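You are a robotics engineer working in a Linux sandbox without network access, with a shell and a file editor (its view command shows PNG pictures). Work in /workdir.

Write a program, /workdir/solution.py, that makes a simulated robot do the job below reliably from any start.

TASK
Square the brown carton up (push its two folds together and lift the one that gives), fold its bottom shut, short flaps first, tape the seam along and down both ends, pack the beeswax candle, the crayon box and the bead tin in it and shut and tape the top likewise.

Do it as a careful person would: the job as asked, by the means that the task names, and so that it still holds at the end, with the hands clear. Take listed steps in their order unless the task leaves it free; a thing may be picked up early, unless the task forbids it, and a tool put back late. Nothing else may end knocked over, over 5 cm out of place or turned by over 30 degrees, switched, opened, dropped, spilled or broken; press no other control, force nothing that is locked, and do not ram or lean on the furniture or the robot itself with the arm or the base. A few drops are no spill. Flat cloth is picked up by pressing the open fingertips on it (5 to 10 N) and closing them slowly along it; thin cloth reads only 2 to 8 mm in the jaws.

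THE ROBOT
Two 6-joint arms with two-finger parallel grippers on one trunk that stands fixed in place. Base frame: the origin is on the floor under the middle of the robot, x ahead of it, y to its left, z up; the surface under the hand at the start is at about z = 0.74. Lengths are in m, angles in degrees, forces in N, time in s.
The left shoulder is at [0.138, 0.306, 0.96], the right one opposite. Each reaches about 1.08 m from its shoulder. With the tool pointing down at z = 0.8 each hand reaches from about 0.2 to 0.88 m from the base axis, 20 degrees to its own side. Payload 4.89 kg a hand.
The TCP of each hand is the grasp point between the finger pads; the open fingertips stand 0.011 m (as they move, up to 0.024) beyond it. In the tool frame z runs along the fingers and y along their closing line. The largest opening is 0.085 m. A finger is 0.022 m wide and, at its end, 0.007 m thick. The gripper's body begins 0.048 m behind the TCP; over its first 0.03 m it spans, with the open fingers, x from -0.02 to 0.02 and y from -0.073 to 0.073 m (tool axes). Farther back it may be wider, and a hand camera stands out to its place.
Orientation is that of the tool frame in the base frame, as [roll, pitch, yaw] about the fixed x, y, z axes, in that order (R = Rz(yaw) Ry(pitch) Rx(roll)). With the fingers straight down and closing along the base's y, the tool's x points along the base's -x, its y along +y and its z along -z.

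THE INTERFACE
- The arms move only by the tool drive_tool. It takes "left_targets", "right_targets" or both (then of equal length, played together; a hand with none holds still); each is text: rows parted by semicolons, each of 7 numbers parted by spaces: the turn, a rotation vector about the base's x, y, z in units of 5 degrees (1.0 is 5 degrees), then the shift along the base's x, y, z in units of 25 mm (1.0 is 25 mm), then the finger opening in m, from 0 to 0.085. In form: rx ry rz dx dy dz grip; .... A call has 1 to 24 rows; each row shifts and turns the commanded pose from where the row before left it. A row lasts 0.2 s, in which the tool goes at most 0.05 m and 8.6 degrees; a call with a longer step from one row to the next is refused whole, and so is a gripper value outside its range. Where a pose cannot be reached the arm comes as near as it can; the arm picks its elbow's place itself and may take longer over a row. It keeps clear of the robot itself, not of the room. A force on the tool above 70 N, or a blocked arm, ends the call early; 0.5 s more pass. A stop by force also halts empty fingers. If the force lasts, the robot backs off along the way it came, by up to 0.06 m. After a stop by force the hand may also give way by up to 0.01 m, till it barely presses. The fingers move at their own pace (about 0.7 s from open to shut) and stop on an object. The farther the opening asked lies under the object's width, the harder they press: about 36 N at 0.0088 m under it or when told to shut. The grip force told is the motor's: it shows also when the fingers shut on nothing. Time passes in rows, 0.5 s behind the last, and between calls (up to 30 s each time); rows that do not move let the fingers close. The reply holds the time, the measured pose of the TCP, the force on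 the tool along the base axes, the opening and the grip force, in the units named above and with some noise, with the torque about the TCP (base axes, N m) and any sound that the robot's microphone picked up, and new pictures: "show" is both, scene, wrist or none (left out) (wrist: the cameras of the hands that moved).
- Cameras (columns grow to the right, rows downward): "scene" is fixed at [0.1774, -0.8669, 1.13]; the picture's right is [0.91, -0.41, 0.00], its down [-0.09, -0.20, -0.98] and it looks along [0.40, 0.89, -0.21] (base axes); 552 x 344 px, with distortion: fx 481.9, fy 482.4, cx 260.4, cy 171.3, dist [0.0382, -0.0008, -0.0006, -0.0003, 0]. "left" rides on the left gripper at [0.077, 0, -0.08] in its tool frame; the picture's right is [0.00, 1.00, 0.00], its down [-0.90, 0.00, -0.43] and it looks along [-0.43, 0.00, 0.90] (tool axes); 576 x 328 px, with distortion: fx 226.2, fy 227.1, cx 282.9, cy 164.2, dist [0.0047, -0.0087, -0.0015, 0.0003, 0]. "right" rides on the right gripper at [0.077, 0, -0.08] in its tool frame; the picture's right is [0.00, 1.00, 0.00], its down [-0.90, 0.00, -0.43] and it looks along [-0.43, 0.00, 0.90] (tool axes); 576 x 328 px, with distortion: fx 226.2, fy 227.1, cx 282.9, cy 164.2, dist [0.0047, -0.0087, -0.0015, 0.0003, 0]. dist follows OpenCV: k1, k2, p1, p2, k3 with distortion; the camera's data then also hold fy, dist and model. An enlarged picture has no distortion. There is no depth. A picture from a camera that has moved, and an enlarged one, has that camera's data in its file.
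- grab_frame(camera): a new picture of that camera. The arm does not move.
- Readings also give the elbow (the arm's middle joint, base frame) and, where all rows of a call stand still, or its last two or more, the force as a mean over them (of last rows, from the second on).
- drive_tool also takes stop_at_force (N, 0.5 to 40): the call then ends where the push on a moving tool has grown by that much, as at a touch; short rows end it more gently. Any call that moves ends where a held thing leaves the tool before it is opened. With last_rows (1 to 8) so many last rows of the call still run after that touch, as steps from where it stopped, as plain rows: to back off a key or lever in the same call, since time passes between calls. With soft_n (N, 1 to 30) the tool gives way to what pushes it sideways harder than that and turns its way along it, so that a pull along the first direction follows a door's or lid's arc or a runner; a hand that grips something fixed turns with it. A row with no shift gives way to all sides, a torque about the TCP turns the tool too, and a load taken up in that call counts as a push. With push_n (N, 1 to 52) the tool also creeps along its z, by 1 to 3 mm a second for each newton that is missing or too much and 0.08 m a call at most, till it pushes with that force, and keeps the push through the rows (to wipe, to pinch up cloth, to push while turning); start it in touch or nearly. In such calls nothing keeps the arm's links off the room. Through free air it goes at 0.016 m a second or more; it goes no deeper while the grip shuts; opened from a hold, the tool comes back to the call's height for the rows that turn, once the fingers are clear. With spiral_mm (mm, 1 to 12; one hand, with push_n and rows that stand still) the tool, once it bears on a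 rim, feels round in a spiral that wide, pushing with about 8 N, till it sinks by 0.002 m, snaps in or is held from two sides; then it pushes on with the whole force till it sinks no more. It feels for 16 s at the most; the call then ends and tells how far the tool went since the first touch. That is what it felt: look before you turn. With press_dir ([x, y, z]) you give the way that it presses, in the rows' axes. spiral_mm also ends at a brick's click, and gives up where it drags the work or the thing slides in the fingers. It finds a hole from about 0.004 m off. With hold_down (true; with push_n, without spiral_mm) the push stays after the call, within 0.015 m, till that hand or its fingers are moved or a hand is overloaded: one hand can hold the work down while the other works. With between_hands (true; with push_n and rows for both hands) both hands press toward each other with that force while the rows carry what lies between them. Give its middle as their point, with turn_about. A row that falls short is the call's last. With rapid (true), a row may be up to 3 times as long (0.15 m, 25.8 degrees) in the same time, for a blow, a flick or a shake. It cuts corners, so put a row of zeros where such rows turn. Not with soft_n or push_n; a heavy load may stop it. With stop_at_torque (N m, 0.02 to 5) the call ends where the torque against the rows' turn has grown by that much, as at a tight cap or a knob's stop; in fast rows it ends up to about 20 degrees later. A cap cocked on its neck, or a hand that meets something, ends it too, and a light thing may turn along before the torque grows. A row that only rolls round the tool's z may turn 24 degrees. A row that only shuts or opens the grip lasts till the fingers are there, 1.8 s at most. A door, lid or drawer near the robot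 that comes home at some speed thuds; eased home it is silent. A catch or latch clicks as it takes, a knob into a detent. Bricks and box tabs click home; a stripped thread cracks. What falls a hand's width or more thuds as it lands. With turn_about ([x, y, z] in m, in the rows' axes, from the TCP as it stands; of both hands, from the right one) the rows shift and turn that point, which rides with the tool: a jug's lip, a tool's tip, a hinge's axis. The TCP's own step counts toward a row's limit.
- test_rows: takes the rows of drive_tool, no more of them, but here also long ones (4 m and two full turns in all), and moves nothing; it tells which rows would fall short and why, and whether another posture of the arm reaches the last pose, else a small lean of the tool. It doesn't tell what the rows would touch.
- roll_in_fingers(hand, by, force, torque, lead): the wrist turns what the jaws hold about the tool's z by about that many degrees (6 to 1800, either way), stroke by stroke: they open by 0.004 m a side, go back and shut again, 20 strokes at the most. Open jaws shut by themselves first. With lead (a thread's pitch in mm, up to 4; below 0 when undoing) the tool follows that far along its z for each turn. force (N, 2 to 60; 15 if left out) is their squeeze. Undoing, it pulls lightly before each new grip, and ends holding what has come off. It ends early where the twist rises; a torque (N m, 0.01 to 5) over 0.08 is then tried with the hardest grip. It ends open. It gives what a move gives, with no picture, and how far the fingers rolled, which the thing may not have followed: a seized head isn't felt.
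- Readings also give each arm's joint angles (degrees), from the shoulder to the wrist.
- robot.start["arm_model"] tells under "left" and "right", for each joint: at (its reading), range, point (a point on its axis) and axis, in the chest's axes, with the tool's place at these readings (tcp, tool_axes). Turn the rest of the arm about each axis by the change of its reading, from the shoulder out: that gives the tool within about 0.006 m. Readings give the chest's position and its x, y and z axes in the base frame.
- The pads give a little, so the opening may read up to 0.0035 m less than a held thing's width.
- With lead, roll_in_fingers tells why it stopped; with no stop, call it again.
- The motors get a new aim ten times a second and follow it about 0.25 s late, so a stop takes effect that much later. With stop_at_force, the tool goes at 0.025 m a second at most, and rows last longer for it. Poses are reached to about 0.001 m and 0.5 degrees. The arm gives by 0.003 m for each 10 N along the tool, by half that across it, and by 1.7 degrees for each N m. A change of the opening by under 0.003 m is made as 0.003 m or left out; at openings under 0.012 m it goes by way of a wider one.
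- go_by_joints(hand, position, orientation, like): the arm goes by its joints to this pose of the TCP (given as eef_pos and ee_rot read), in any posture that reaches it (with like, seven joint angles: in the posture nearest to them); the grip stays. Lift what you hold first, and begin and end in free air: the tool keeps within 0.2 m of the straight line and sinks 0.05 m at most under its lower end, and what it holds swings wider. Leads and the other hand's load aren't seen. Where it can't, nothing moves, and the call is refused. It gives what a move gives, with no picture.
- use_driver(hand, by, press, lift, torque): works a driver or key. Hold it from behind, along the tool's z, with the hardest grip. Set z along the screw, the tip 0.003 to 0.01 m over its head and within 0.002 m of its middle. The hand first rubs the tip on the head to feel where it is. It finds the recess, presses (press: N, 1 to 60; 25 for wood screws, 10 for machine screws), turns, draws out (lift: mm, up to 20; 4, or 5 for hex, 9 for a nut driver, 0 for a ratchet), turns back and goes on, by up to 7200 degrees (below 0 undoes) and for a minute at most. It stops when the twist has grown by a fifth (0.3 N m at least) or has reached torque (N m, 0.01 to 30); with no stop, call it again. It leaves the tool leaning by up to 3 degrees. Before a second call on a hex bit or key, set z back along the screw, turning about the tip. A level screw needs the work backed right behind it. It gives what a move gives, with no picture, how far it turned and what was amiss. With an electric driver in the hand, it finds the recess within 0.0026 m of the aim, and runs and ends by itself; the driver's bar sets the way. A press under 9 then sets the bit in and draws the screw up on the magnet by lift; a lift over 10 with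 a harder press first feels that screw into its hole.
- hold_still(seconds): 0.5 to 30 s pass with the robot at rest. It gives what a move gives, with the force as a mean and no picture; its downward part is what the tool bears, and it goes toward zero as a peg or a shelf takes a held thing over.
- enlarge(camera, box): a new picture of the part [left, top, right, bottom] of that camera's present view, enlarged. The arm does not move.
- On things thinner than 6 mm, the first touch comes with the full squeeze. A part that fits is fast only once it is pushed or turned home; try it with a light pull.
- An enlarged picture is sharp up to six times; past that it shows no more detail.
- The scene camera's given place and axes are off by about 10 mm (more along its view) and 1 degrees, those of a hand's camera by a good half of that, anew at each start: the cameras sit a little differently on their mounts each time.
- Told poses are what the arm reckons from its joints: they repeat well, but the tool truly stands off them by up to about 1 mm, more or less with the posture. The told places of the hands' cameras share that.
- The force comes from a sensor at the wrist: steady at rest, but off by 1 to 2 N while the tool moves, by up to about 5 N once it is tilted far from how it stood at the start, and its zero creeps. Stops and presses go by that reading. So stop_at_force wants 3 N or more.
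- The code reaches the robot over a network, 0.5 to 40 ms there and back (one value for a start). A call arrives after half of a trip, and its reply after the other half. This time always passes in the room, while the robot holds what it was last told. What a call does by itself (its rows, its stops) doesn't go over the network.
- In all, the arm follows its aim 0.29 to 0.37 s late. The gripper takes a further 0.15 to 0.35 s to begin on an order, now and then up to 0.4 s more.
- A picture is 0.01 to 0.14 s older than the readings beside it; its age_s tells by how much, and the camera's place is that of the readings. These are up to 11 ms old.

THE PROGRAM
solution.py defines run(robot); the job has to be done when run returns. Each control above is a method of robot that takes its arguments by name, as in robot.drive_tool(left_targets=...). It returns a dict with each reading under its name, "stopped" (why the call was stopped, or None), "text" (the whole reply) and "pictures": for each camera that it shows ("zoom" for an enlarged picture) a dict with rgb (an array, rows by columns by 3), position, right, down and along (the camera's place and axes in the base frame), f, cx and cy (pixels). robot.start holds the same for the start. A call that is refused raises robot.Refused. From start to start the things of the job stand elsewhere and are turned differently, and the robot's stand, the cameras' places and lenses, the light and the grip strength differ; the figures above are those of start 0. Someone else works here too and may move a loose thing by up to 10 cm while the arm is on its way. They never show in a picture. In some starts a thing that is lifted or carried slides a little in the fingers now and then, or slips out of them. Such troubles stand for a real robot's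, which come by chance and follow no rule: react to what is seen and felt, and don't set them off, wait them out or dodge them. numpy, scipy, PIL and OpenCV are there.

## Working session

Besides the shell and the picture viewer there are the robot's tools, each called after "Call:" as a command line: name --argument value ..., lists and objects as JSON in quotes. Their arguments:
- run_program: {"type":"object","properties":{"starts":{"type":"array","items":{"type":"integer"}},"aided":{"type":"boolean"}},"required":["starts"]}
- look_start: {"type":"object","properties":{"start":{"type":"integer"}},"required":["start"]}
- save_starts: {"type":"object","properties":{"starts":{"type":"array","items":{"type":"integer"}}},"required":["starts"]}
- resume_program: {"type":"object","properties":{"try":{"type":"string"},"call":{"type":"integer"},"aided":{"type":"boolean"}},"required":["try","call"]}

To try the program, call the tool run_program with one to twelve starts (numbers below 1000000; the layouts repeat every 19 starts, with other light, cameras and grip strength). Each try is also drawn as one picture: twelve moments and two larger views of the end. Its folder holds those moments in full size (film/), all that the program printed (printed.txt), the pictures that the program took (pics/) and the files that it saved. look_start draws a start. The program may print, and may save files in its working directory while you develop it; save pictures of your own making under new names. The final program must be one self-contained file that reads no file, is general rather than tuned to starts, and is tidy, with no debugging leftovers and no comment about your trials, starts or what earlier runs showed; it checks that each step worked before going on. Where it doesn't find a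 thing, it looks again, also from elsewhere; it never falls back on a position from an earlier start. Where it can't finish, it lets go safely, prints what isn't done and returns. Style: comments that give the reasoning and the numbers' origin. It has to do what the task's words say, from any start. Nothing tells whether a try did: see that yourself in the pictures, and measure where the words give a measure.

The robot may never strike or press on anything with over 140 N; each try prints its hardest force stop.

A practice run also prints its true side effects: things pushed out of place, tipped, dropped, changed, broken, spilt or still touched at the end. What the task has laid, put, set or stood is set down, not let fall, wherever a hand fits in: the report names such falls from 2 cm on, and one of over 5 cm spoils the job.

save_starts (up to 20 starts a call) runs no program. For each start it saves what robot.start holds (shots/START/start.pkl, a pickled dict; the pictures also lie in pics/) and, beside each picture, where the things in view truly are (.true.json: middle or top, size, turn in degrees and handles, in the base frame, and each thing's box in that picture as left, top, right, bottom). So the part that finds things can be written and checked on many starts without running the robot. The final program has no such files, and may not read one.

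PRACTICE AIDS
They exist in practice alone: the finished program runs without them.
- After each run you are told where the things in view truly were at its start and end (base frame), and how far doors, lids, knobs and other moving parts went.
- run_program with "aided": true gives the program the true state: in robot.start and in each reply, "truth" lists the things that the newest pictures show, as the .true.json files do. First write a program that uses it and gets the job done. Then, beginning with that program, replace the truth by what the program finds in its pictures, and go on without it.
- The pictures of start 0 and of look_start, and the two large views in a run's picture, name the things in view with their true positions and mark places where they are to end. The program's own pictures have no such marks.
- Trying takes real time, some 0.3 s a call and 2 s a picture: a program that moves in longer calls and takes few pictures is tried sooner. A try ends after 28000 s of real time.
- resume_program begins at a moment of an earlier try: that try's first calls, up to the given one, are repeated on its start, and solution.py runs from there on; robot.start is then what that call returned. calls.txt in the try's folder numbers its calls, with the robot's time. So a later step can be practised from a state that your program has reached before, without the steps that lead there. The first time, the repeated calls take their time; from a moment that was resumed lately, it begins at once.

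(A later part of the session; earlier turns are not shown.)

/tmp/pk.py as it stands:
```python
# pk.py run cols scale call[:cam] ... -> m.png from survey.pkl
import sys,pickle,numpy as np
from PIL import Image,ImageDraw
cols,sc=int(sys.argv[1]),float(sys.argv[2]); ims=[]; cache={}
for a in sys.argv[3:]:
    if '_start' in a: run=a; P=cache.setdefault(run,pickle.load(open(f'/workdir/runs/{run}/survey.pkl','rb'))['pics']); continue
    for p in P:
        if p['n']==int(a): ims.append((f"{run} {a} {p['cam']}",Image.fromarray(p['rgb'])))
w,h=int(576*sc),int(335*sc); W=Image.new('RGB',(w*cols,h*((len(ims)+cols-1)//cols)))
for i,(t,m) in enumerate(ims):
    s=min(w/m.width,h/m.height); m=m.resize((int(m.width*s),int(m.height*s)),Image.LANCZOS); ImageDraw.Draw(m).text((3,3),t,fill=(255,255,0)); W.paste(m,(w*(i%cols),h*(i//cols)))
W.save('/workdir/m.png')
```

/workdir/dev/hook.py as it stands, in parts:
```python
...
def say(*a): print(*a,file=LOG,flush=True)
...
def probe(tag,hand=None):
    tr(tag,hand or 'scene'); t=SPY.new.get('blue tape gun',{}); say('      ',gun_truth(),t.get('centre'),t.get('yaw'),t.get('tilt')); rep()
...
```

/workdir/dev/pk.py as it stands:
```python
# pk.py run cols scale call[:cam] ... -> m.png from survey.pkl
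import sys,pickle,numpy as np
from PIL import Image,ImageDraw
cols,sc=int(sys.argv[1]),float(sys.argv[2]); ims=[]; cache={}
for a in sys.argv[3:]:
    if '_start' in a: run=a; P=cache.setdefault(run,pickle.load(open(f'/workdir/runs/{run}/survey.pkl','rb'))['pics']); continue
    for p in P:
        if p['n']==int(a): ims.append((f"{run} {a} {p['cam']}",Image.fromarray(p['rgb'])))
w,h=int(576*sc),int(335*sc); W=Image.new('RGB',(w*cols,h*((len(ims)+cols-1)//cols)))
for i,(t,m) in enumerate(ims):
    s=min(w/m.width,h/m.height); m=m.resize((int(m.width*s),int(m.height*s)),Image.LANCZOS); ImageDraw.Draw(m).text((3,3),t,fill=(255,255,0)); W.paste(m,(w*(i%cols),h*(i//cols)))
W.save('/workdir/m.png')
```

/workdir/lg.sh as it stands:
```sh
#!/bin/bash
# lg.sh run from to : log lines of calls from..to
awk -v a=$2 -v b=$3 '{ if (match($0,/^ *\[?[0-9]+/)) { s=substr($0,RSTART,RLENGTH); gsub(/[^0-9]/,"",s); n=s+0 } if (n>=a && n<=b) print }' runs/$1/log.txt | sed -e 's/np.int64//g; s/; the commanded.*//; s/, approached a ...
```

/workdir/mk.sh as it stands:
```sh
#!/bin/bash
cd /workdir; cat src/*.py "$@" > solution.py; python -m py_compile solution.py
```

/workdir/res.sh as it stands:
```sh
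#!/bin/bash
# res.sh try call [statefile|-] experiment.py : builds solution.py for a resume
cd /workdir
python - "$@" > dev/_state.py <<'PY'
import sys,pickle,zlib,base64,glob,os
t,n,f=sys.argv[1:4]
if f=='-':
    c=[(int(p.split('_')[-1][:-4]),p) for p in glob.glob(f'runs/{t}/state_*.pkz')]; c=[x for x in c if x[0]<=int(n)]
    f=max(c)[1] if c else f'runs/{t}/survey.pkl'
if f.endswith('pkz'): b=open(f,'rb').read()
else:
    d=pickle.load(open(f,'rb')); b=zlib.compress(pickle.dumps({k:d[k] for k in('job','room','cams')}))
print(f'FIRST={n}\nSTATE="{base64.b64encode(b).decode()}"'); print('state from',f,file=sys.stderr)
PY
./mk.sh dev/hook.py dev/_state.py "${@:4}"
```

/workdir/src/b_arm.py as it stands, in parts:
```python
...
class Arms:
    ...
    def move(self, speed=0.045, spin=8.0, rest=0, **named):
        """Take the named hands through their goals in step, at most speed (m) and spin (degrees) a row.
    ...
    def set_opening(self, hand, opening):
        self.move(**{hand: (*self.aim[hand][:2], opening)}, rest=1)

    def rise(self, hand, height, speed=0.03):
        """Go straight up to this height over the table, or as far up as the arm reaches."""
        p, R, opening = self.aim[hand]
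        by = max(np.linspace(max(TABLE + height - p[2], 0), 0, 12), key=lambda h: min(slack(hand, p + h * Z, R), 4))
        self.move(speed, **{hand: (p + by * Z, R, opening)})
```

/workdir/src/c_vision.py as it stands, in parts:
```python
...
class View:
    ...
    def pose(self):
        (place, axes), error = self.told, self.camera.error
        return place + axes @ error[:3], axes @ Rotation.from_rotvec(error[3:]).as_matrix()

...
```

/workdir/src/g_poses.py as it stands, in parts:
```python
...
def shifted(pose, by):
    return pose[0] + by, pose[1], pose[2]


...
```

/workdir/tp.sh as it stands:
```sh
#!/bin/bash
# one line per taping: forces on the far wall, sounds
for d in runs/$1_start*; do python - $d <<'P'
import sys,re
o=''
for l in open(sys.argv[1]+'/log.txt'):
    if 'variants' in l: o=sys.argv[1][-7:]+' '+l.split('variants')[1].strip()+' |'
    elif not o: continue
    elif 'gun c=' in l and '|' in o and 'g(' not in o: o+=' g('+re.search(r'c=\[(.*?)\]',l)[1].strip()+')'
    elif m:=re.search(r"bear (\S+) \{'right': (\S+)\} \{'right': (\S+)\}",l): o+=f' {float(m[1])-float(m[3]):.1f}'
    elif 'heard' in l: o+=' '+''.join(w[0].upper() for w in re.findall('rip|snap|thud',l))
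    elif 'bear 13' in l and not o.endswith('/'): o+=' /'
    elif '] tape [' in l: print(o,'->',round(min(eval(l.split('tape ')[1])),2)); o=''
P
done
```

View /workdir/m.png

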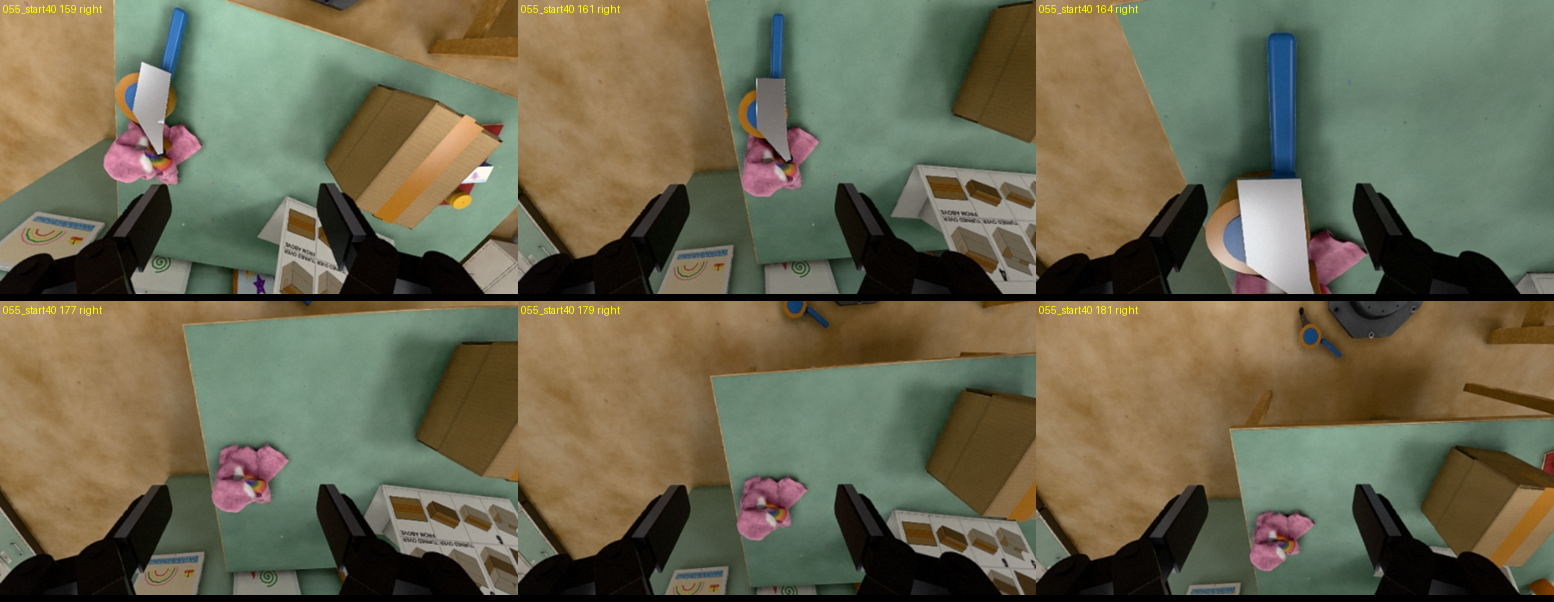

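```bash
cd /workdir && ./lg.sh 055_start50 70 100 200 | grep -v "\] measure" | sed 's/0\.\([0-9][0-9][0-9]\)[0-9]/.\1/g' | cut -c1-200; sed -n '80,92p' runs/055_start50/calls.txt | cut -c1-100;  python dev/pk.py 3 0.9 055_start50 $(seq 80 98)
```

```text
[71 t=135] carton bottom folded [.541, .048, .461, 1.2296, 48.1172, 44.0565, 86.7586, 87.0098] .950
      true: backB=43 backT=1 backW=91 frontB=49 frontT=2 leftB=88 leftT=0 leftW=89 rightB=88 rightT=0 rightW=89 c=[0.542, 0.127, 0.866] yaw=-179.0 tilt=90
[71 t=135] carton bottom open [.541, .048, 0.36, 1.3286, -2.4811, .325, 1.1873, -1.409] .527
[71 t=135] STEP tape the bottom
[74 t=140] recognise tape gun [[[.616, -.255, 4.9823], .993], [[.620, -.290, 5.4891], .699], [[.611, -.266, 5.4213], .459]]
[80 t=152] gripped tape gun 0.022
[85 t=159] carton bottom folded [.541, .048, -0.006, .312, 46.4293, 44.2364, 87.0027, 87.0119] .981
      true: backB=43 backT=1 backW=91 frontB=49 leftB=88 leftT=0 leftW=89 rightB=88 rightT=0 rightW=89 c=[0.542, 0.127, 0.866] yaw=-179.0 tilt=90
[85 t=159] STEP gun
    87 heard: thud
    87 stopped in row 9 (right hand): the held thing left the tool
[88 t=165] MISHAP tape the bottom the tape gun has slipped out of the fingers
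[95 t=173] carton bottom folded [.479, .168, -23.6575, -.898, 49.2537, 46.3932, 86.9999, 86.8587] .247
      true: backB=42 backT=-1 backW=90 frontB=47 frontT=1 leftB=87 leftT=1 leftW=90 rightB=86 rightT=0 rightW=90 c=[0.426, 0.269, 0.866] yaw=163.0 tilt=90
[95 t=173] carton bottom shut [.421, .177, 2.6669, -1.1399, 9.000, 9.003, 90.0, 89.9612] .175
[98 t=175] carton bottom folded [.424, .170, 22.3845, -1.6749, 51.8171, 46.2133, 87.0, 86.9565] .137
      true: backB=42 frontB=47 leftB=87 c=[0.426, 0.269, 0.866] yaw=163.0 tilt=90
[98 t=175] carton bottom shut [.409, .184, -4.5662, 1.6585, 89.989, 89.9901, 90.0, 89.973] .286
Traceback (most recent call last):
  File "solution.py", line 1817, in run
  File "solution.py", line 1833, in main
  File "solution.py", line 1730, in do
  File "solution.py", line 1608, in is_taped
  File "solution.py", line 1389, in carton_is
<run_path>.Failed: the carton does not stand as it should

80 151.6 s drive_tool
81 153.2 s drive_tool
82 155.5 s drive_tool
83 156.4 s drive_tool
84 159.1 s drive_tool
85 159.1 s grab_frame
86 161.9 s drive_tool
87 164.2 s drive_tool
88 165.2 s hold_still
89 166.5 s drive_tool
90 167.8 s drive_tool
91 168.7 s drive_tool
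92 169.6 s drive_tool
```

View /workdir/m.png

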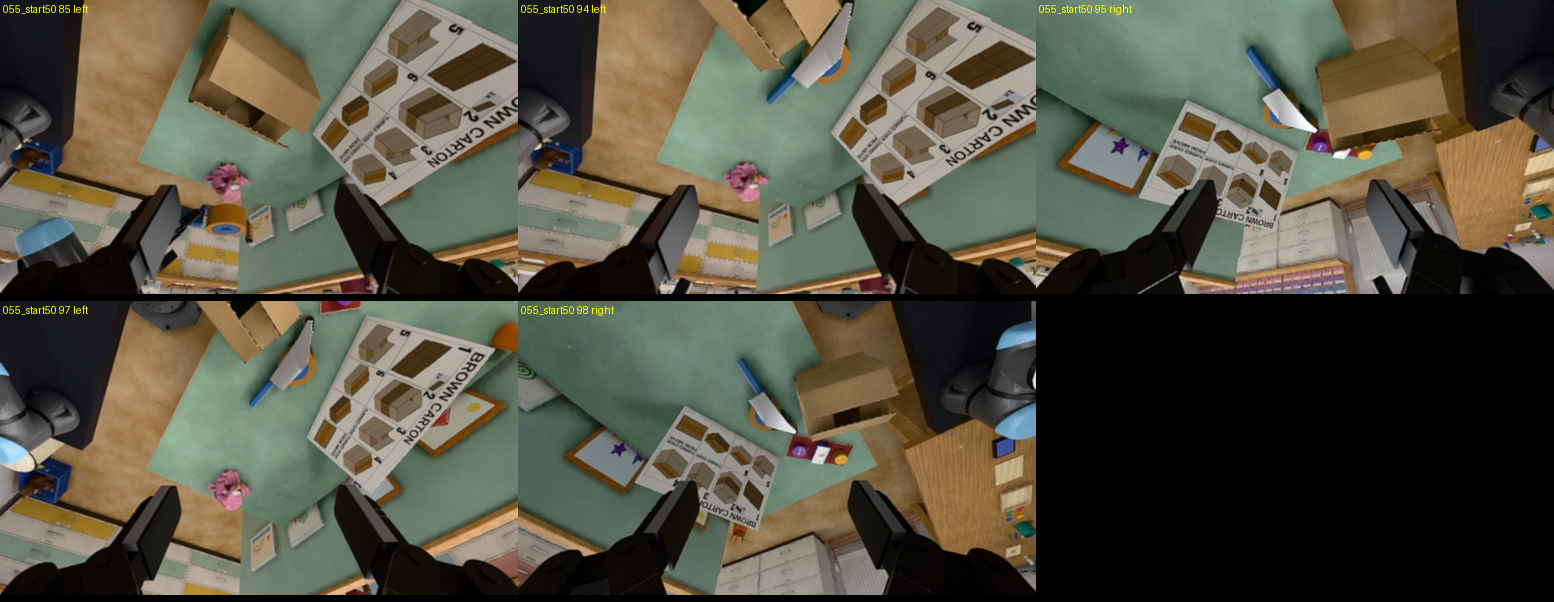

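```bash
cd /workdir && f(){ ./lg.sh 055_start$1 $2 $3 260 | grep -v "true:\|carton \(bot\|top\)" | sed 's/0\.\([0-9][0-9][0-9]\)[0-9]/.\1/g' | cut -c1-${4:-200}; echo; }; grep -h "out of reach" runs/055_start5[25]/log.txt; grep -h "site ease" runs/055_start{52,55,65}/log.txt | cut -c1-80; f 52 78 83; f 52 127 133; f 55 77 82; f 65 100 106; f 65 418 427; f 54 277 299 120; f 70 91 115 120
```

```text
    82 right hand out of reach, approached as far as the arm can: row 8 (row 8: joint 3 at its end (1 is at the shoulder); short by 0.009 m and 2.0 degrees)
    81 right hand out of reach, approached as far as the arm can: row 8 (row 8: joint 3 at its end (1 is at the shoulder); short by 0.008 m and 2.0 degrees)
[14 t=16] site ease 1.5067 193 [0.6421, 0.0802, 0.0]
[14 t=16] site ease 1.6 405 [0.6391, 0.0852, 0.0]
[14 t=17] site ease 1.4117 133 [0.6302, 0.1167, 0.0]
[14 t=17] site ease 1.3427 405 [0.6302, 0.1167, -2.0]
[14 t=18] site ease 0.209 17 [0.6555, -0.3241, 0.0]
[14 t=18] site ease 0.3828 247 [0.6615, -0.3291, 0.0]
[78 t=143] hold [-0.053, -.001, 42.9965] .960
[81 t=148] bear 13 {'left': 16} {'left': 0.1}
[81 t=148] variants 100 40 25 -90
    82 right hand out of reach: row 8 (row 8: joint 3 at its end (1 is at the shoulder); short by 0.009 m and 2.0 degrees)
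[82 t=150] MISHAP tape the bottom the right hand does not reach its goal
    83 stopped in row 3 (left hand): the held thing left the tool

[127 t=227] hold [-.054, -.001, 43.4021] 0.961
[130 t=232] bear 13 {'left': 16} {'left': -1.2}
[130 t=232] variants 100 40 25 -90
       true hold [-.053 -.000 43.4] [0.829, 0.083, 0.995] 180.0 90
[132 t=236]  |l p=.528,.080,.936 e=0.4,-0.1,6.2 a=0.6 F=3.2,-1.4,12.9 w=72.4 |r p=.821,.083,1.0506 e=0.8,0.2,1.7 a=0.3 F=0.9,0.2,-4.3 w=22.0

[77 t=143] hold [-.053, -.003, 43.4753] .968
[80 t=148] bear 13 {'left': 16} {'left': -0.6}
[80 t=148] variants 100 40 25 -90
    81 right hand out of reach: row 8 (row 8: joint 3 at its end (1 is at the shoulder); short by 0.008 m and 2.0 degrees)
[81 t=151] MISHAP tape the bottom the right hand does not reach its goal

[100 t=183] STEP gun
    102 right hand out of reach: row 1 (row 1: the arm would meet the other arm; short by 0.019 m and 4.0 degrees)
    103 right hand out of reach: row 1 (row 1: the arm would meet the other arm; short by 0.036 m and 7.0 degrees)
    104 right hand out of reach: row 1 (row 1: the arm would meet the other arm; short by 0.036 m and 7.0 degrees)
[104 t=189] MISHAP tape the bottom the right hand does not reach its goal
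    105 left hand out of reach: row 1 (row 1: the arm would meet the other arm; short by 0.013 m and 0.0 degrees)

    424 right hand out of reach: row 6 (row 6: joint 6 at its end (1 is at the shoulder); short by 0.02 m and 1.0 degrees)
    425 right hand out of reach: row 2 (row 2: joint 6 at its end (1 is at the shoulder); short by 0.02 m and 1.0 degrees)
    426 right hand out of reach: row 1 (row 1: joint 6 at its end (1 is at the shoulder); short by 0.011 m and 2.0 degrees)
Traceback (most recent call last):
  File "solution.py", line 1817, in run
  File "solution.py", line 1833, in main
  File "solution.py", line 1730, in do
  File "solution.py", line 1616, in is_taped
  File "solution.py", line 265, in travel
  File "solution.py", line 216, in move
  File "solution.py", line 252, in drive
<run_path>.OutOfReach: the right hand does not reach its goal


[277 t=507] hold [-0.054, .000, 35.2963] .999
[280 t=512] bear 13 {'left': 16} {'left': 0.6}
[280 t=512] variants 100 40 38 -90
       true hold [-.051 .001 35.4] [0.783, 0.182, 0.922] 179.0 90
[282 t=516]  |l p=.481,.185,.862 e=-0.3,0.7,6.5 a=0.7 F=3.4,0.3,16.1 w=71.3 |r p=.774,.180,.976 e=0.3,0.9,1.7 a=0.3 F=0.
    283 heard: rip
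[284 t=519] bear 5.7 {'right': 5.7} {'right': 1.0935}
[285 t=520] bear 5.7 {'right': 6.7935} {'right': .201}
    286 heard: snap, rip
[287 t=523] bear 5.7 {'right': 6.9954} {'right': .796}
    288 heard: rip
[289 t=526] bear 5.7 {'right': 7.7917} {'right': .597}
    290 heard: rip
[292 t=536] bear 6 {'right': -2} {'right': 5.5}
[293 t=537] bear 6 {'right': 3.5} {'right': 5.6}
[294 t=539] bear 6 {'right': 9.1} {'right': 1.9}
[295 t=540] bear 6 {'right': 11.0} {'right': -1.3}
[296 t=541] bear 6 {'right': 9.7} {'right': 1.4}
[297 t=543] bear 6 {'right': 11.1} {'right': -2.0}
[298 t=544] bear 6 {'right': 9.1} {'right': 1.7}
[298 t=544] MISHAP tape the top a hand does not meet the carton where it was seen
    299 stopped in row 3 (left hand): the held thing left the tool

[91 t=169] hold [-.051, .001, 43.6445] .973
[94 t=174] bear 13 {'left': 16} {'left': 1.1}
[94 t=174] variants 90 40 38 -90
       true hold [-.051 .004 43.3] [0.928, -0.113, 1.004] -108.0 90
[96 t=178]  |l p=.652,-.110,.937 e=0.6,-1.7,7.1 a=0.7 F=1.0,-1.4,11.3 w=71.6 |r p=.910,-.116,1.0560 e=-0.2,-0.7,1.7 a=0.
[98 t=181] bear 5.7 {'right': 5.7} {'right': -2.4141}
[99 t=182] bear 5.7 {'right': 3.2859} {'right': -.500}
[101 t=185] bear 5.7 {'right': 2.7853} {'right': .603}
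[103 t=188] bear 5.7 {'right': 3.389} {'right': .408}
[107 t=195] bear 7 {'right': 7} {'right': -1.6046}
[108 t=196] bear 7 {'right': 5.3954} {'right': -0.105}
[110 t=199] bear 7 {'right': 5.2903} {'right': .608}
[112 t=202] bear 7 {'right': 5.899} {'right': .706}
[114 t=206] MISHAP tape the bottom the tape does not catch
    115 stopped in row 3 (left hand): the held thing left the tool
```

```bash
cd /workdir && ./lg.sh 055_start70 86 90 260 | cut -c1-200;  ./lg.sh 055_start70 156 180 260 | grep -v "true: " | cut -c1-200; grep -h "\] variants" runs/055_*/log.txt | cut -d' ' -f3- | sort | uniq -c;  ./lg.sh 055_start52 75 76 260; ./lg.sh 055_start52 124 125 260; ./tp.sh 055 | cut -c1-150
```

```text
[88 t=163] carton bottom folded [0.7418, -0.1105, -1.3293, 0.4074, 45.7976, 42.1285, 86.9329, 87.0003] 0.9073
      true: backB=42 backT=1 backW=91 frontB=49 frontT=2 leftB=88 leftW=89 rightB=88 rightT=0 rightW=89 c=[0.743, -0.031, 0.866] yaw=179.0 tilt=90
[88 t=163] STEP gun
[156 t=282] carton bottom folded [0.704, -0.1111, -6.9279, 0.0816, 50.0807, 52.3521, 86.8563, 86.9967] 0.9412
[156 t=282] STEP gun
[159 t=288] hold [-0.0513, -0.0036, 35.5316] 0.9484
[162 t=294] bear 13 {'left': 16} {'left': 2.1}
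[163 t=295] bear 13 {'left': 18.1} {'left': 0.6}
[163 t=295] variants 100 40 38 -90
       true hold [-0.0504 -0.0017 36.1] [0.911, -0.133, 0.992] 171.0 90
[165 t=299]  |l p=0.6147,-0.1012,0.9370 e=0.4,-1.0,7.9 a=0.5 F=0.7,-1.1,12.1 w=71.6 |r p=0.9030,-0.1309,1.0450 e=-1.3,0.9,-0.5 a=0.2 F=-1.9,0.6,-3.7 w=22.0
[167 t=302] bear 5.7 {'right': 5.7} {'right': 0.1919}
    168 heard: rip
[169 t=305] bear 5.7 {'right': 5.8919} {'right': 0.8506}
    170 heard: rip
[171 t=308] bear 5.7 {'right': 6.7425} {'right': 0.3422}
    172 heard: rip
[174 t=317] bear 6 {'right': -2} {'right': 6.3}
[175 t=319] bear 6 {'right': 4.3} {'right': 5.5}
[176 t=320] bear 6 {'right': 9.8} {'right': -2.5}
[177 t=321] bear 6 {'right': 7.3} {'right': -0.4}
    178 heard: rip, rip
[179 t=325] bear 6 {'right': 6} {'right': -0.4}
    180 stopped in row 4 (left hand): the held thing left the tool
      9 variants 100 40 25 -90
     11 variants 100 40 38 -90
      5 variants 90 40 38 -90
[75 t=137] carton bottom folded [0.634, 0.0824, 1.2547, 0.8229, 45.632, 44.8688, 86.8509, 87.0131] 0.9282
      true: backB=44 backT=1 backW=92 frontB=49 leftB=89 leftT=0 leftW=88 rightB=88 rightT=0 rightW=88 c=[0.633, 0.16, 0.866] yaw=-178.0 tilt=90
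[75 t=137] STEP gun
[124 t=221] carton bottom folded [0.6182, 0.0809, 0.3051, 0.9112, 48.2899, 51.1437, 86.9994, 86.9215] 0.9621
      true: backB=50 backT=1 backW=92 frontB=52 frontT=1 leftB=89 leftT=0 leftW=88 rightB=89 rightT=0 rightW=88 c=[0.619, 0.158, 0.866] yaw=-179.0 tilt=90
[124 t=221] STEP gun
start38 100 40 25 -90 | 3.2 5.0 R 4.7 R 5.6 R 0.5 0.4 5.5 R 4.4 8.1 4.9 RR / R 7.9 7.5 7.6 5.6 RRRR 6.9 4.1 R 4.5 4.1 6.4 R 5.5 R 5.5 6.3 S -> 1.12
start38 90 40 38 -90 | R 5.9 SR 5.4 R 5.7 R 1.1 0.5 5.0 RR 7.5 4.7 6.8 RR / R 7.8 7.1 RR 6.4 R 1.7 R 4.8 5.5 R 6.0 R 5.3 SR 6.0 S -> 1.01
start40 100 40 38 -90 | 5.8 R 4.9 R 4.6 6.8 R 1.0 0.1 7.2 4.7 6.8 RR 3.7 7.4 7.1 RR / 7.2 6.4 RR 7.0 R 2.6 R 5.2 R 4.9 R 4.5 6.3 4.4 6.3 S T -> 1.03
start45 100 40 25 -90 | 6.3 R 4.4 6.4 R 4.8 R 0.0 0.6 4.5 6.3 RR 6.4 RR / 9.2 R 6.8 RRR 7.4 6.7 0.6 2.1 R 3.8 5.2 5.1 R 5.5 R 5.6 S -> 1.01
start45 100 40 38 -90 | R 6.5 SR 4.9 R 5.8 R -0.7 -0.5 5.0 RR 6.3 RR / R 9.3 6.9 RR 6.7 R 2.3 R 4.4 5.5 R 5.3 5.8 RSR 5.8 S -> 0.99
start48 100 40 25 -90 | 5.3 R 4.8 R 5.4 R -0.3 -0.4 4.3 5.9 RR 6.2 RR / R 8.8 6.5 RRR 6.0 R 2.8 R 4.5 5.0 R 5.9 R 6.6 5.3 S -> 1.12
start48 100 40 38 -90 | R 5.4 SR 4.4 5.1 R 5.8 R -0.1 0.0 6.4 RR 6.1 RR / R 7.4 5.9 RR 7.4 5.9 R 5.0 R 4.8 5.2 R 5.9 SR 6.4 S -> 1.09
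start52 100 40 25 -90 | -> 0.0
start52 100 40 25 -90 | 4.5 5.1 R 4.7 R 5.1 0.1 0.8 3.7 R 7.0 RR 4.1 7.9 4.5 7.3 6.8 RR / 6.9 RR 7.0 R R 3.8 4.7 6.2 R 4.9 R 6.4 4.9 S -> 1.09
start52 100 40 38 -90 | R 3.5 4.8 SR 5.0 R 4.4 6.0 R -0.3 0.1 6.5 RR 7.0 RR / R 7.5 5.9 RR 5.8 R 3.0 R 4.3 5.3 R 5.6 R 5.3 SR 5.2 S -> 1.02
start53 100 40 25 -90 | 4.3 4.3 4.9 R 5.5 R 4.8 R 0.5 7.7 7.0 RR 4.5 7.4 5.1 RR / 8.1 5.6 RRR 6.8 R 2.8 R 4.6 4.9 R 5.2 R 5.3 5.0 S -> 1.03
start53 100 40 38 -90 | 3.6 R 4.4 5.1 SR 5.3 R 5.0 R 0.7 0.9 7.9 5.0 RR 7.3 5.2 RR / R 7.8 6.6 RR 6.7 R 2.8 R 4.3 5.4 R 5.3 R 4.7 5.4 SR 5.2 S -> 0.98
start54 100 40 38 -90 | 5.2 R 4.8 R 5.1 R 1.1 1.0 2.3 8.0 4.9 RR 7.4 5.3 RR R / 8.7 7.3 6.8 RRR 6.1 2.4 4.1 R 5.9 R 5.5 5.5 R 6.5 S -> 1.11
start54 100 40 38 -90 | R 4.6 5.5 SR 4.9 R 5.1 R 0.5 0.4 4.1 7.3 4.6 8.0 4.3 S -> 0.0
start54 100 40 38 -90 | R 6.4 SR 5.0 R 5.0 R 0.0 0.4 7.1 RR 4.2 8.0 4.7 7.0 RR R / 7.8 7.2 5.7 RR 5.5 R 2.8 R 4.5 5.7 R 6.2 R 5.1 SR 6.6 S -> 1.11
start55 100 40 25 -90 | -> 0.0
start55 100 40 25 -90 | 4.5 5.6 R 5.2 R 5.3 R 1.0 7.2 6.5 RR 6.6 RR / 8.5 6.4 RRRR 7.2 6.6 0.4 3.0 R 5.0 R 5.3 R 5.7 6.7 S -> 0.96
start55 100 40 38 -90 | R 4.3 5.5 SR 4.4 5.4 R 5.2 R -0.2 -0.2 6.9 RR 6.8 RR / R 7.1 RR 7.1 R R 4.3 6.0 R 5.4 R 5.8 SR 5.4 S -> 1.02
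start56 100 40 25 -90 | 5.7 R 4.3 5.8 R 4.9 R 0.5 0.6 3.0 7.4 7.2 5.2 RR 4.7 8.0 4.8 7.1 RRR / 7.5 7.2 6.9 RRRR 7.5 6.4 0.7 3.1 R 5.8 R 5.4 6.2 R 4.9 
start56 100 40 38 -90 | R 4.6 5.3 SR 5.2 R 5.5 R 0.3 0.2 7.2 6.9 R 3.7 R 7.4 4.5 8.1 4.5 6.5 RR R / 7.5 6.1 RR 5.0 R 2.8 R 4.6 5.6 R 6.3 R 5.8 SR 5.8 
start65 90 40 38 -90 | 4.7 R 5.4 R 4.3 5.7 R 0.6 1.4 7.5 7.2 4.3 6.7 RR 4.4 8.4 4.5 6.7 RR / 7.8 6.5 RRR 6.9 2.3 3.5 R 4.1 6.0 R 5.6 5.5 R 6.1 S -> 0.
start70 90 40 38 -90 | 8.1 6.2 5.1 5.3 8.6 7.1 6.4 6.3 -> 0.0
start70 100 40 38 -90 | 5.5 R 4.8 R 5.4 R -0.3 0.5 8.5 6.4 RR 6.4 RR / 7.0 RR 6.3 R 3.1 R 4.2 4.7 5.1 R 5.9 R 6.0 6.4 S -> 1.15
start70 90 40 38 -90 | R 4.5 5.6 SR 4.5 5.9 R 5.7 R -0.5 -0.1 7.4 6.4 RR 6.6 RR / R 8.3 6.2 RR 6.3 R R 4.9 R 5.5 R 5.9 SR 5.6 S -> 1.05
```

```bash
cd /workdir && cat > dev/e34.py <<'E'
def main(job):
    r=SPY.grab_frame(camera='scene'); p=r['pictures']['scene']
    c=np.array([0.87,-0.113,0.93])-p['position']; q=np.array([c@p['right'],c@p['down']])/(c@p['along'])*p['f']+[p['cx'],p['cy']]
    SPY.enlarge(camera='scene',box=[int(max(q[0]-70,0)),int(q[1]-60),int(min(q[0]+70,552)),int(q[1]+40)]); say(SPY.new); say(r['text'])
E
./res.sh 055_start70 99 - dev/e34.py
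```

```text
state from runs/055_start70/state_88.pkz
```

Call:
resume_program --try "055_start70" --call 99 --aided true

```text
start 70: the program ran to its end; ended at 182 s after 2 calls; force stops 0; side effects: parcel back bottom is still touched; parcel front bottom is still touched; parcel gun is still touched; picture: runs/056_start70/film.png
truly, at the start (base frame, m): brown carton middle [0.79, -0.088, 0.742], turned -124.0 degrees; beeswax candle middle [1.005, 0.036, 0.765], turned -9.0 degrees; brown carton inside top [0.753, -0.064, 0.818], turned -124.0 degrees; crayon box middle [1.018, 0.123, 0.763], turned -9.0 degrees; bead tin middle [1.031, 0.21, 0.763], turned -9.0 degrees; brown carton right bottom flap middle [0.617, -0.196, 0.744], turned to -0.0 degrees (shut 90.0, open 0.0); brown carton back bottom flap middle [0.633, -0.164, 0.751], turned to 0.0 degrees (shut 90.0, open 0.0); blue tape gun middle [0.545, -0.357, 0.769], turned -46.0 degrees; brown carton back wall middle [0.707, -0.213, 0.751], turned to 178.0 degrees (shut 90.0, open 0.0); brown carton back top flap middle [0.781, -0.262, 0.751], turned to 0.0 degrees (shut 90.0, open 0.0); brown carton front bottom flap middle [0.716, -0.039, 0.742], turned to 0.0 degrees (shut 90.0, open 0.0); brown carton left bottom flap middle [0.739, -0.012, 0.748], turned to 0.0 degrees (shut 90.0, open 0.0); brown carton left wall middle [0.809, -0.059, 0.748], turned to 2.0 degrees (shut 90.0, open 0.0)
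truly, at the end (base frame, m): brown carton middle [0.738, -0.016, 0.867], turned -174.0 degrees; beeswax candle middle [1.005, 0.036, 0.765], turned -9.0 degrees; brown carton inside top [0.746, -0.092, 0.912], turned -174.0 degrees; crayon box middle [1.018, 0.123, 0.763], turned -9.0 degrees; bead tin middle [1.031, 0.21, 0.763], turned -9.0 degrees; brown carton right bottom flap middle [0.671, -0.101, 0.914], turned to 89.7 degrees (shut 90.0, open 0.0); brown carton right wall middle [0.633, -0.104, 0.866], turned to 88.6 degrees (shut 90.0, open 0.0); blue tape gun middle [0.915, -0.112, 1.007], turned 6.0 degrees; brown carton back bottom flap middle [0.746, -0.131, 0.919], turned to 87.7 degrees (shut 90.0, open 0.0); brown carton front bottom flap middle [0.742, -0.054, 0.918], turned to 90.0 degrees (shut 90.0, open 0.0); brown carton back wall middle [0.751, -0.169, 0.867], turned to 91.4 degrees (shut 90.0, open 0.0); brown carton left bottom flap middle [0.817, -0.084, 0.915], turned to 89.7 degrees (shut 90.0, open 0.0); brown carton back top flap middle [0.751, -0.169, 0.778], turned to 0.6 degrees (shut 90.0, open 0.0); brown carton left wall middle [0.856, -0.081, 0.868], turned to 88.6 degrees (shut 90.0, open 0.0); brown carton front top flap middle [0.739, -0.017, 0.778], turned to 2.1 degrees (shut 90.0, open 0.0); brown carton left top flap middle [0.856, -0.081, 0.783], turned to 0.0 degrees (shut 90.0, open 0.0)
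truly, parts that move: brown carton right bottom flap turns from 90 (shut) to 0 (open) degrees: -0 at the start, -0 to 97.6 on the way, 89.7 at the end; brown carton back bottom flap turns from 90 (shut) to 0 (open) degrees: 0 at the start, -0.7 to 88 on the way, 87.7 at the end; brown carton back wall turns from 90 (shut) to 0 (open) degrees: 178 at the start, 45 to 178 on the way, 91.4 at the end; brown carton back top flap turns from 90 (shut) to 0 (open) degrees: 0 at the start, -0.1 to 3.3 on the way, 0.6 at the end; brown carton front bottom flap turns from 90 (shut) to 0 (open) degrees: 0 at the start, 0 to 90 on the way, 90 at the end; brown carton left bottom flap turns from 90 (shut) to 0 (open) degrees: 0 at the start, 0 to 95.7 on the way, 89.7 at the end; brown carton left wall turns from 90 (shut) to 0 (open) degrees: 2 at the start, 2 to 135.1 on the way, 88.6 at the end; brown carton left top flap turns from 90 (shut) to 0 (open) degrees: 0 at the start, 0 to 0 on the way, 0 at the end
```

```bash
cd /workdir && cat > dev/e35.py <<'E'
def main(job):
    a=job.arms; hand='right'
    def shot(tag):
        probe(tag); 
    a.aim[hand]=(*a.pose(hand),0.0); R=a.pose(hand)[1]; say(R)
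    shot('down'); a.set_opening(hand,0.022+0.025); shot('open')
    a.move(0.02, **{hand: shifted(a.aim[hand], 0.03 * Z - 0.04 * R[:, 2])}); shot('back')
    a.rise(hand,0.3); shot('up')
E
./res.sh 055_start40 172 - dev/e35.py
```

```text
state from runs/055_start40/state_157.pkz
```

Call:
resume_program --try "055_start40" --call 172 --aided true

```text
start 40: the program ran to its end; ended at 323 s after 7 calls; force stops 0; side effects: parcel gun is still touched; picture: runs/057_start40/film.png
truly, at the start (base frame, m): brown carton middle [0.644, 0.095, 0.742], turned -68.0 degrees; beeswax candle middle [0.725, 0.379, 0.765], turned 108.0 degrees; brown carton inside top [0.603, 0.078, 0.818], turned -68.0 degrees; crayon box middle [0.641, 0.352, 0.763], turned 108.0 degrees; bead tin middle [0.557, 0.324, 0.763], turned 108.0 degrees; brown carton back bottom flap middle [0.619, -0.078, 0.751], turned to 0.0 degrees (shut 90.0, open 0.0); brown carton right bottom flap middle [0.636, -0.109, 0.744], turned to -0.0 degrees (shut 90.0, open 0.0); brown carton back wall middle [0.701, -0.044, 0.751], turned to 178.0 degrees (shut 90.0, open 0.0); brown carton front bottom flap middle [0.562, 0.061, 0.742], turned to 0.0 degrees (shut 90.0, open 0.0); brown carton left bottom flap middle [0.552, 0.095, 0.748], turned to 0.0 degrees (shut 90.0, open 0.0); brown carton left wall middle [0.631, 0.127, 0.748], turned to 2.0 degrees (shut 90.0, open 0.0); brown carton back top flap middle [0.784, -0.01, 0.751], turned to 0.0 degrees (shut 90.0, open 0.0); blue tape gun middle [0.654, -0.254, 0.769], turned 0.0 degrees; brown carton right top flap middle [0.793, -0.044, 0.744], turned to -0.0 degrees (shut 90.0, open 0.0); brown carton front top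 flap middle [0.727, 0.129, 0.742], turned to 0.0 degrees (shut 90.0, open 0.0); brown carton left top flap middle [0.71, 0.16, 0.748], turned to 0.0 degrees (shut 90.0, open 0.0)
truly, at the end (base frame, m): brown carton middle [0.639, 0.134, 0.866], turned 172.0 degrees; beeswax candle middle [0.725, 0.379, 0.765], turned 108.0 degrees; brown carton inside top [0.628, 0.058, 0.911], turned 172.0 degrees; crayon box middle [0.641, 0.352, 0.763], turned 108.0 degrees; bead tin middle [0.557, 0.324, 0.763], turned 108.0 degrees; blue tape gun middle [0.57, -0.471, 0.971], turned -9.0 degrees; pink t-shirt middle [0.811, -0.483, 0.768], its own corners (two of the hem, then the upper outer ends) [[0.708, -0.491, 0.742], [0.805, -0.508, 0.741], [0.893, -0.532, 0.741], [0.765, -0.372, 0.741]], the middle of its top edge [0.897, -0.418, 0.751], 24% lying open; red project board middle [0.641, 0.352, 0.744], turned 108.0 degrees
truly, parts that move: brown carton back bottom flap turns from 90 (shut) to 0 (open) degrees: 0 at the start, 0 to 90 on the way, 89.8 at the end; brown carton right bottom flap turns from 90 (shut) to 0 (open) degrees: -0 at the start, -0 to 98.4 on the way, 89.8 at the end; brown carton back wall turns from 90 (shut) to 0 (open) degrees: 178 at the start, 45 to 178 on the way, 91.8 at the end; brown carton front bottom flap turns from 90 (shut) to 0 (open) degrees: 0 at the start, 0 to 90.1 on the way, 90.1 at the end; brown carton left bottom flap turns from 90 (shut) to 0 (open) degrees: 0 at the start, 0 to 96 on the way, 89.8 at the end; brown carton left wall turns from 90 (shut) to 0 (open) degrees: 2 at the start, 2 to 135.1 on the way, 88.2 at the end; brown carton back top flap turns from 90 (shut) to 0 (open) degrees: 0 at the start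, -0.1 to 5.4 on the way, 0.7 at the end; brown carton right top flap turns from 90 (shut) to 0 (open) degrees: -0 at the start, -0 to -0 on the way, 0 at the end
```

```bash
cd /workdir && ls && wc -l src/*.py && cat mk.sh res.sh
```

```text
__pycache__
dev
gam.py
lg.sh
m.png
m2.png
m_right.png
m_scene.png
mk.sh
mont.py
pics
res.sh
runs
shots
sm.sh
solution.py
src
start0
summ.py
tp.sh
   92 src/a_geom.py
  185 src/b_arm.py
  203 src/c_vision.py
  134 src/d_things.py
  118 src/e_look.py
  101 src/f_room.py
  150 src/g_poses.py
  118 src/h_strokes.py
  647 src/i_job.py
 1748 total
#!/bin/bash
cd /workdir; cat src/*.py "$@" > solution.py; python -m py_compile solution.py
#!/bin/bash
# res.sh try call [statefile|-] experiment.py : builds solution.py for a resume
cd /workdir
python - "$@" > dev/_state.py <<'PY'
import sys,pickle,zlib,base64,glob,os
t,n,f=sys.argv[1:4]
if f=='-':
    c=[(int(p.split('_')[-1][:-4]),p) for p in glob.glob(f'runs/{t}/state_*.pkz')]; c=[x for x in c if x[0]<=int(n)]
    f=max(c)[1] if c else f'runs/{t}/survey.pkl'
if f.endswith('pkz'): b=open(f,'rb').read()
else:
    d=pickle.load(open(f,'rb')); b=zlib.compress(pickle.dumps({k:d[k] for k in('job','room','cams')}))
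print(f'FIRST={n}\nSTATE="{base64.b64encode(b).decode()}"'); print('state from',f,file=sys.stderr)
PY
./mk.sh dev/hook.py dev/_state.py "${@:4}"
```

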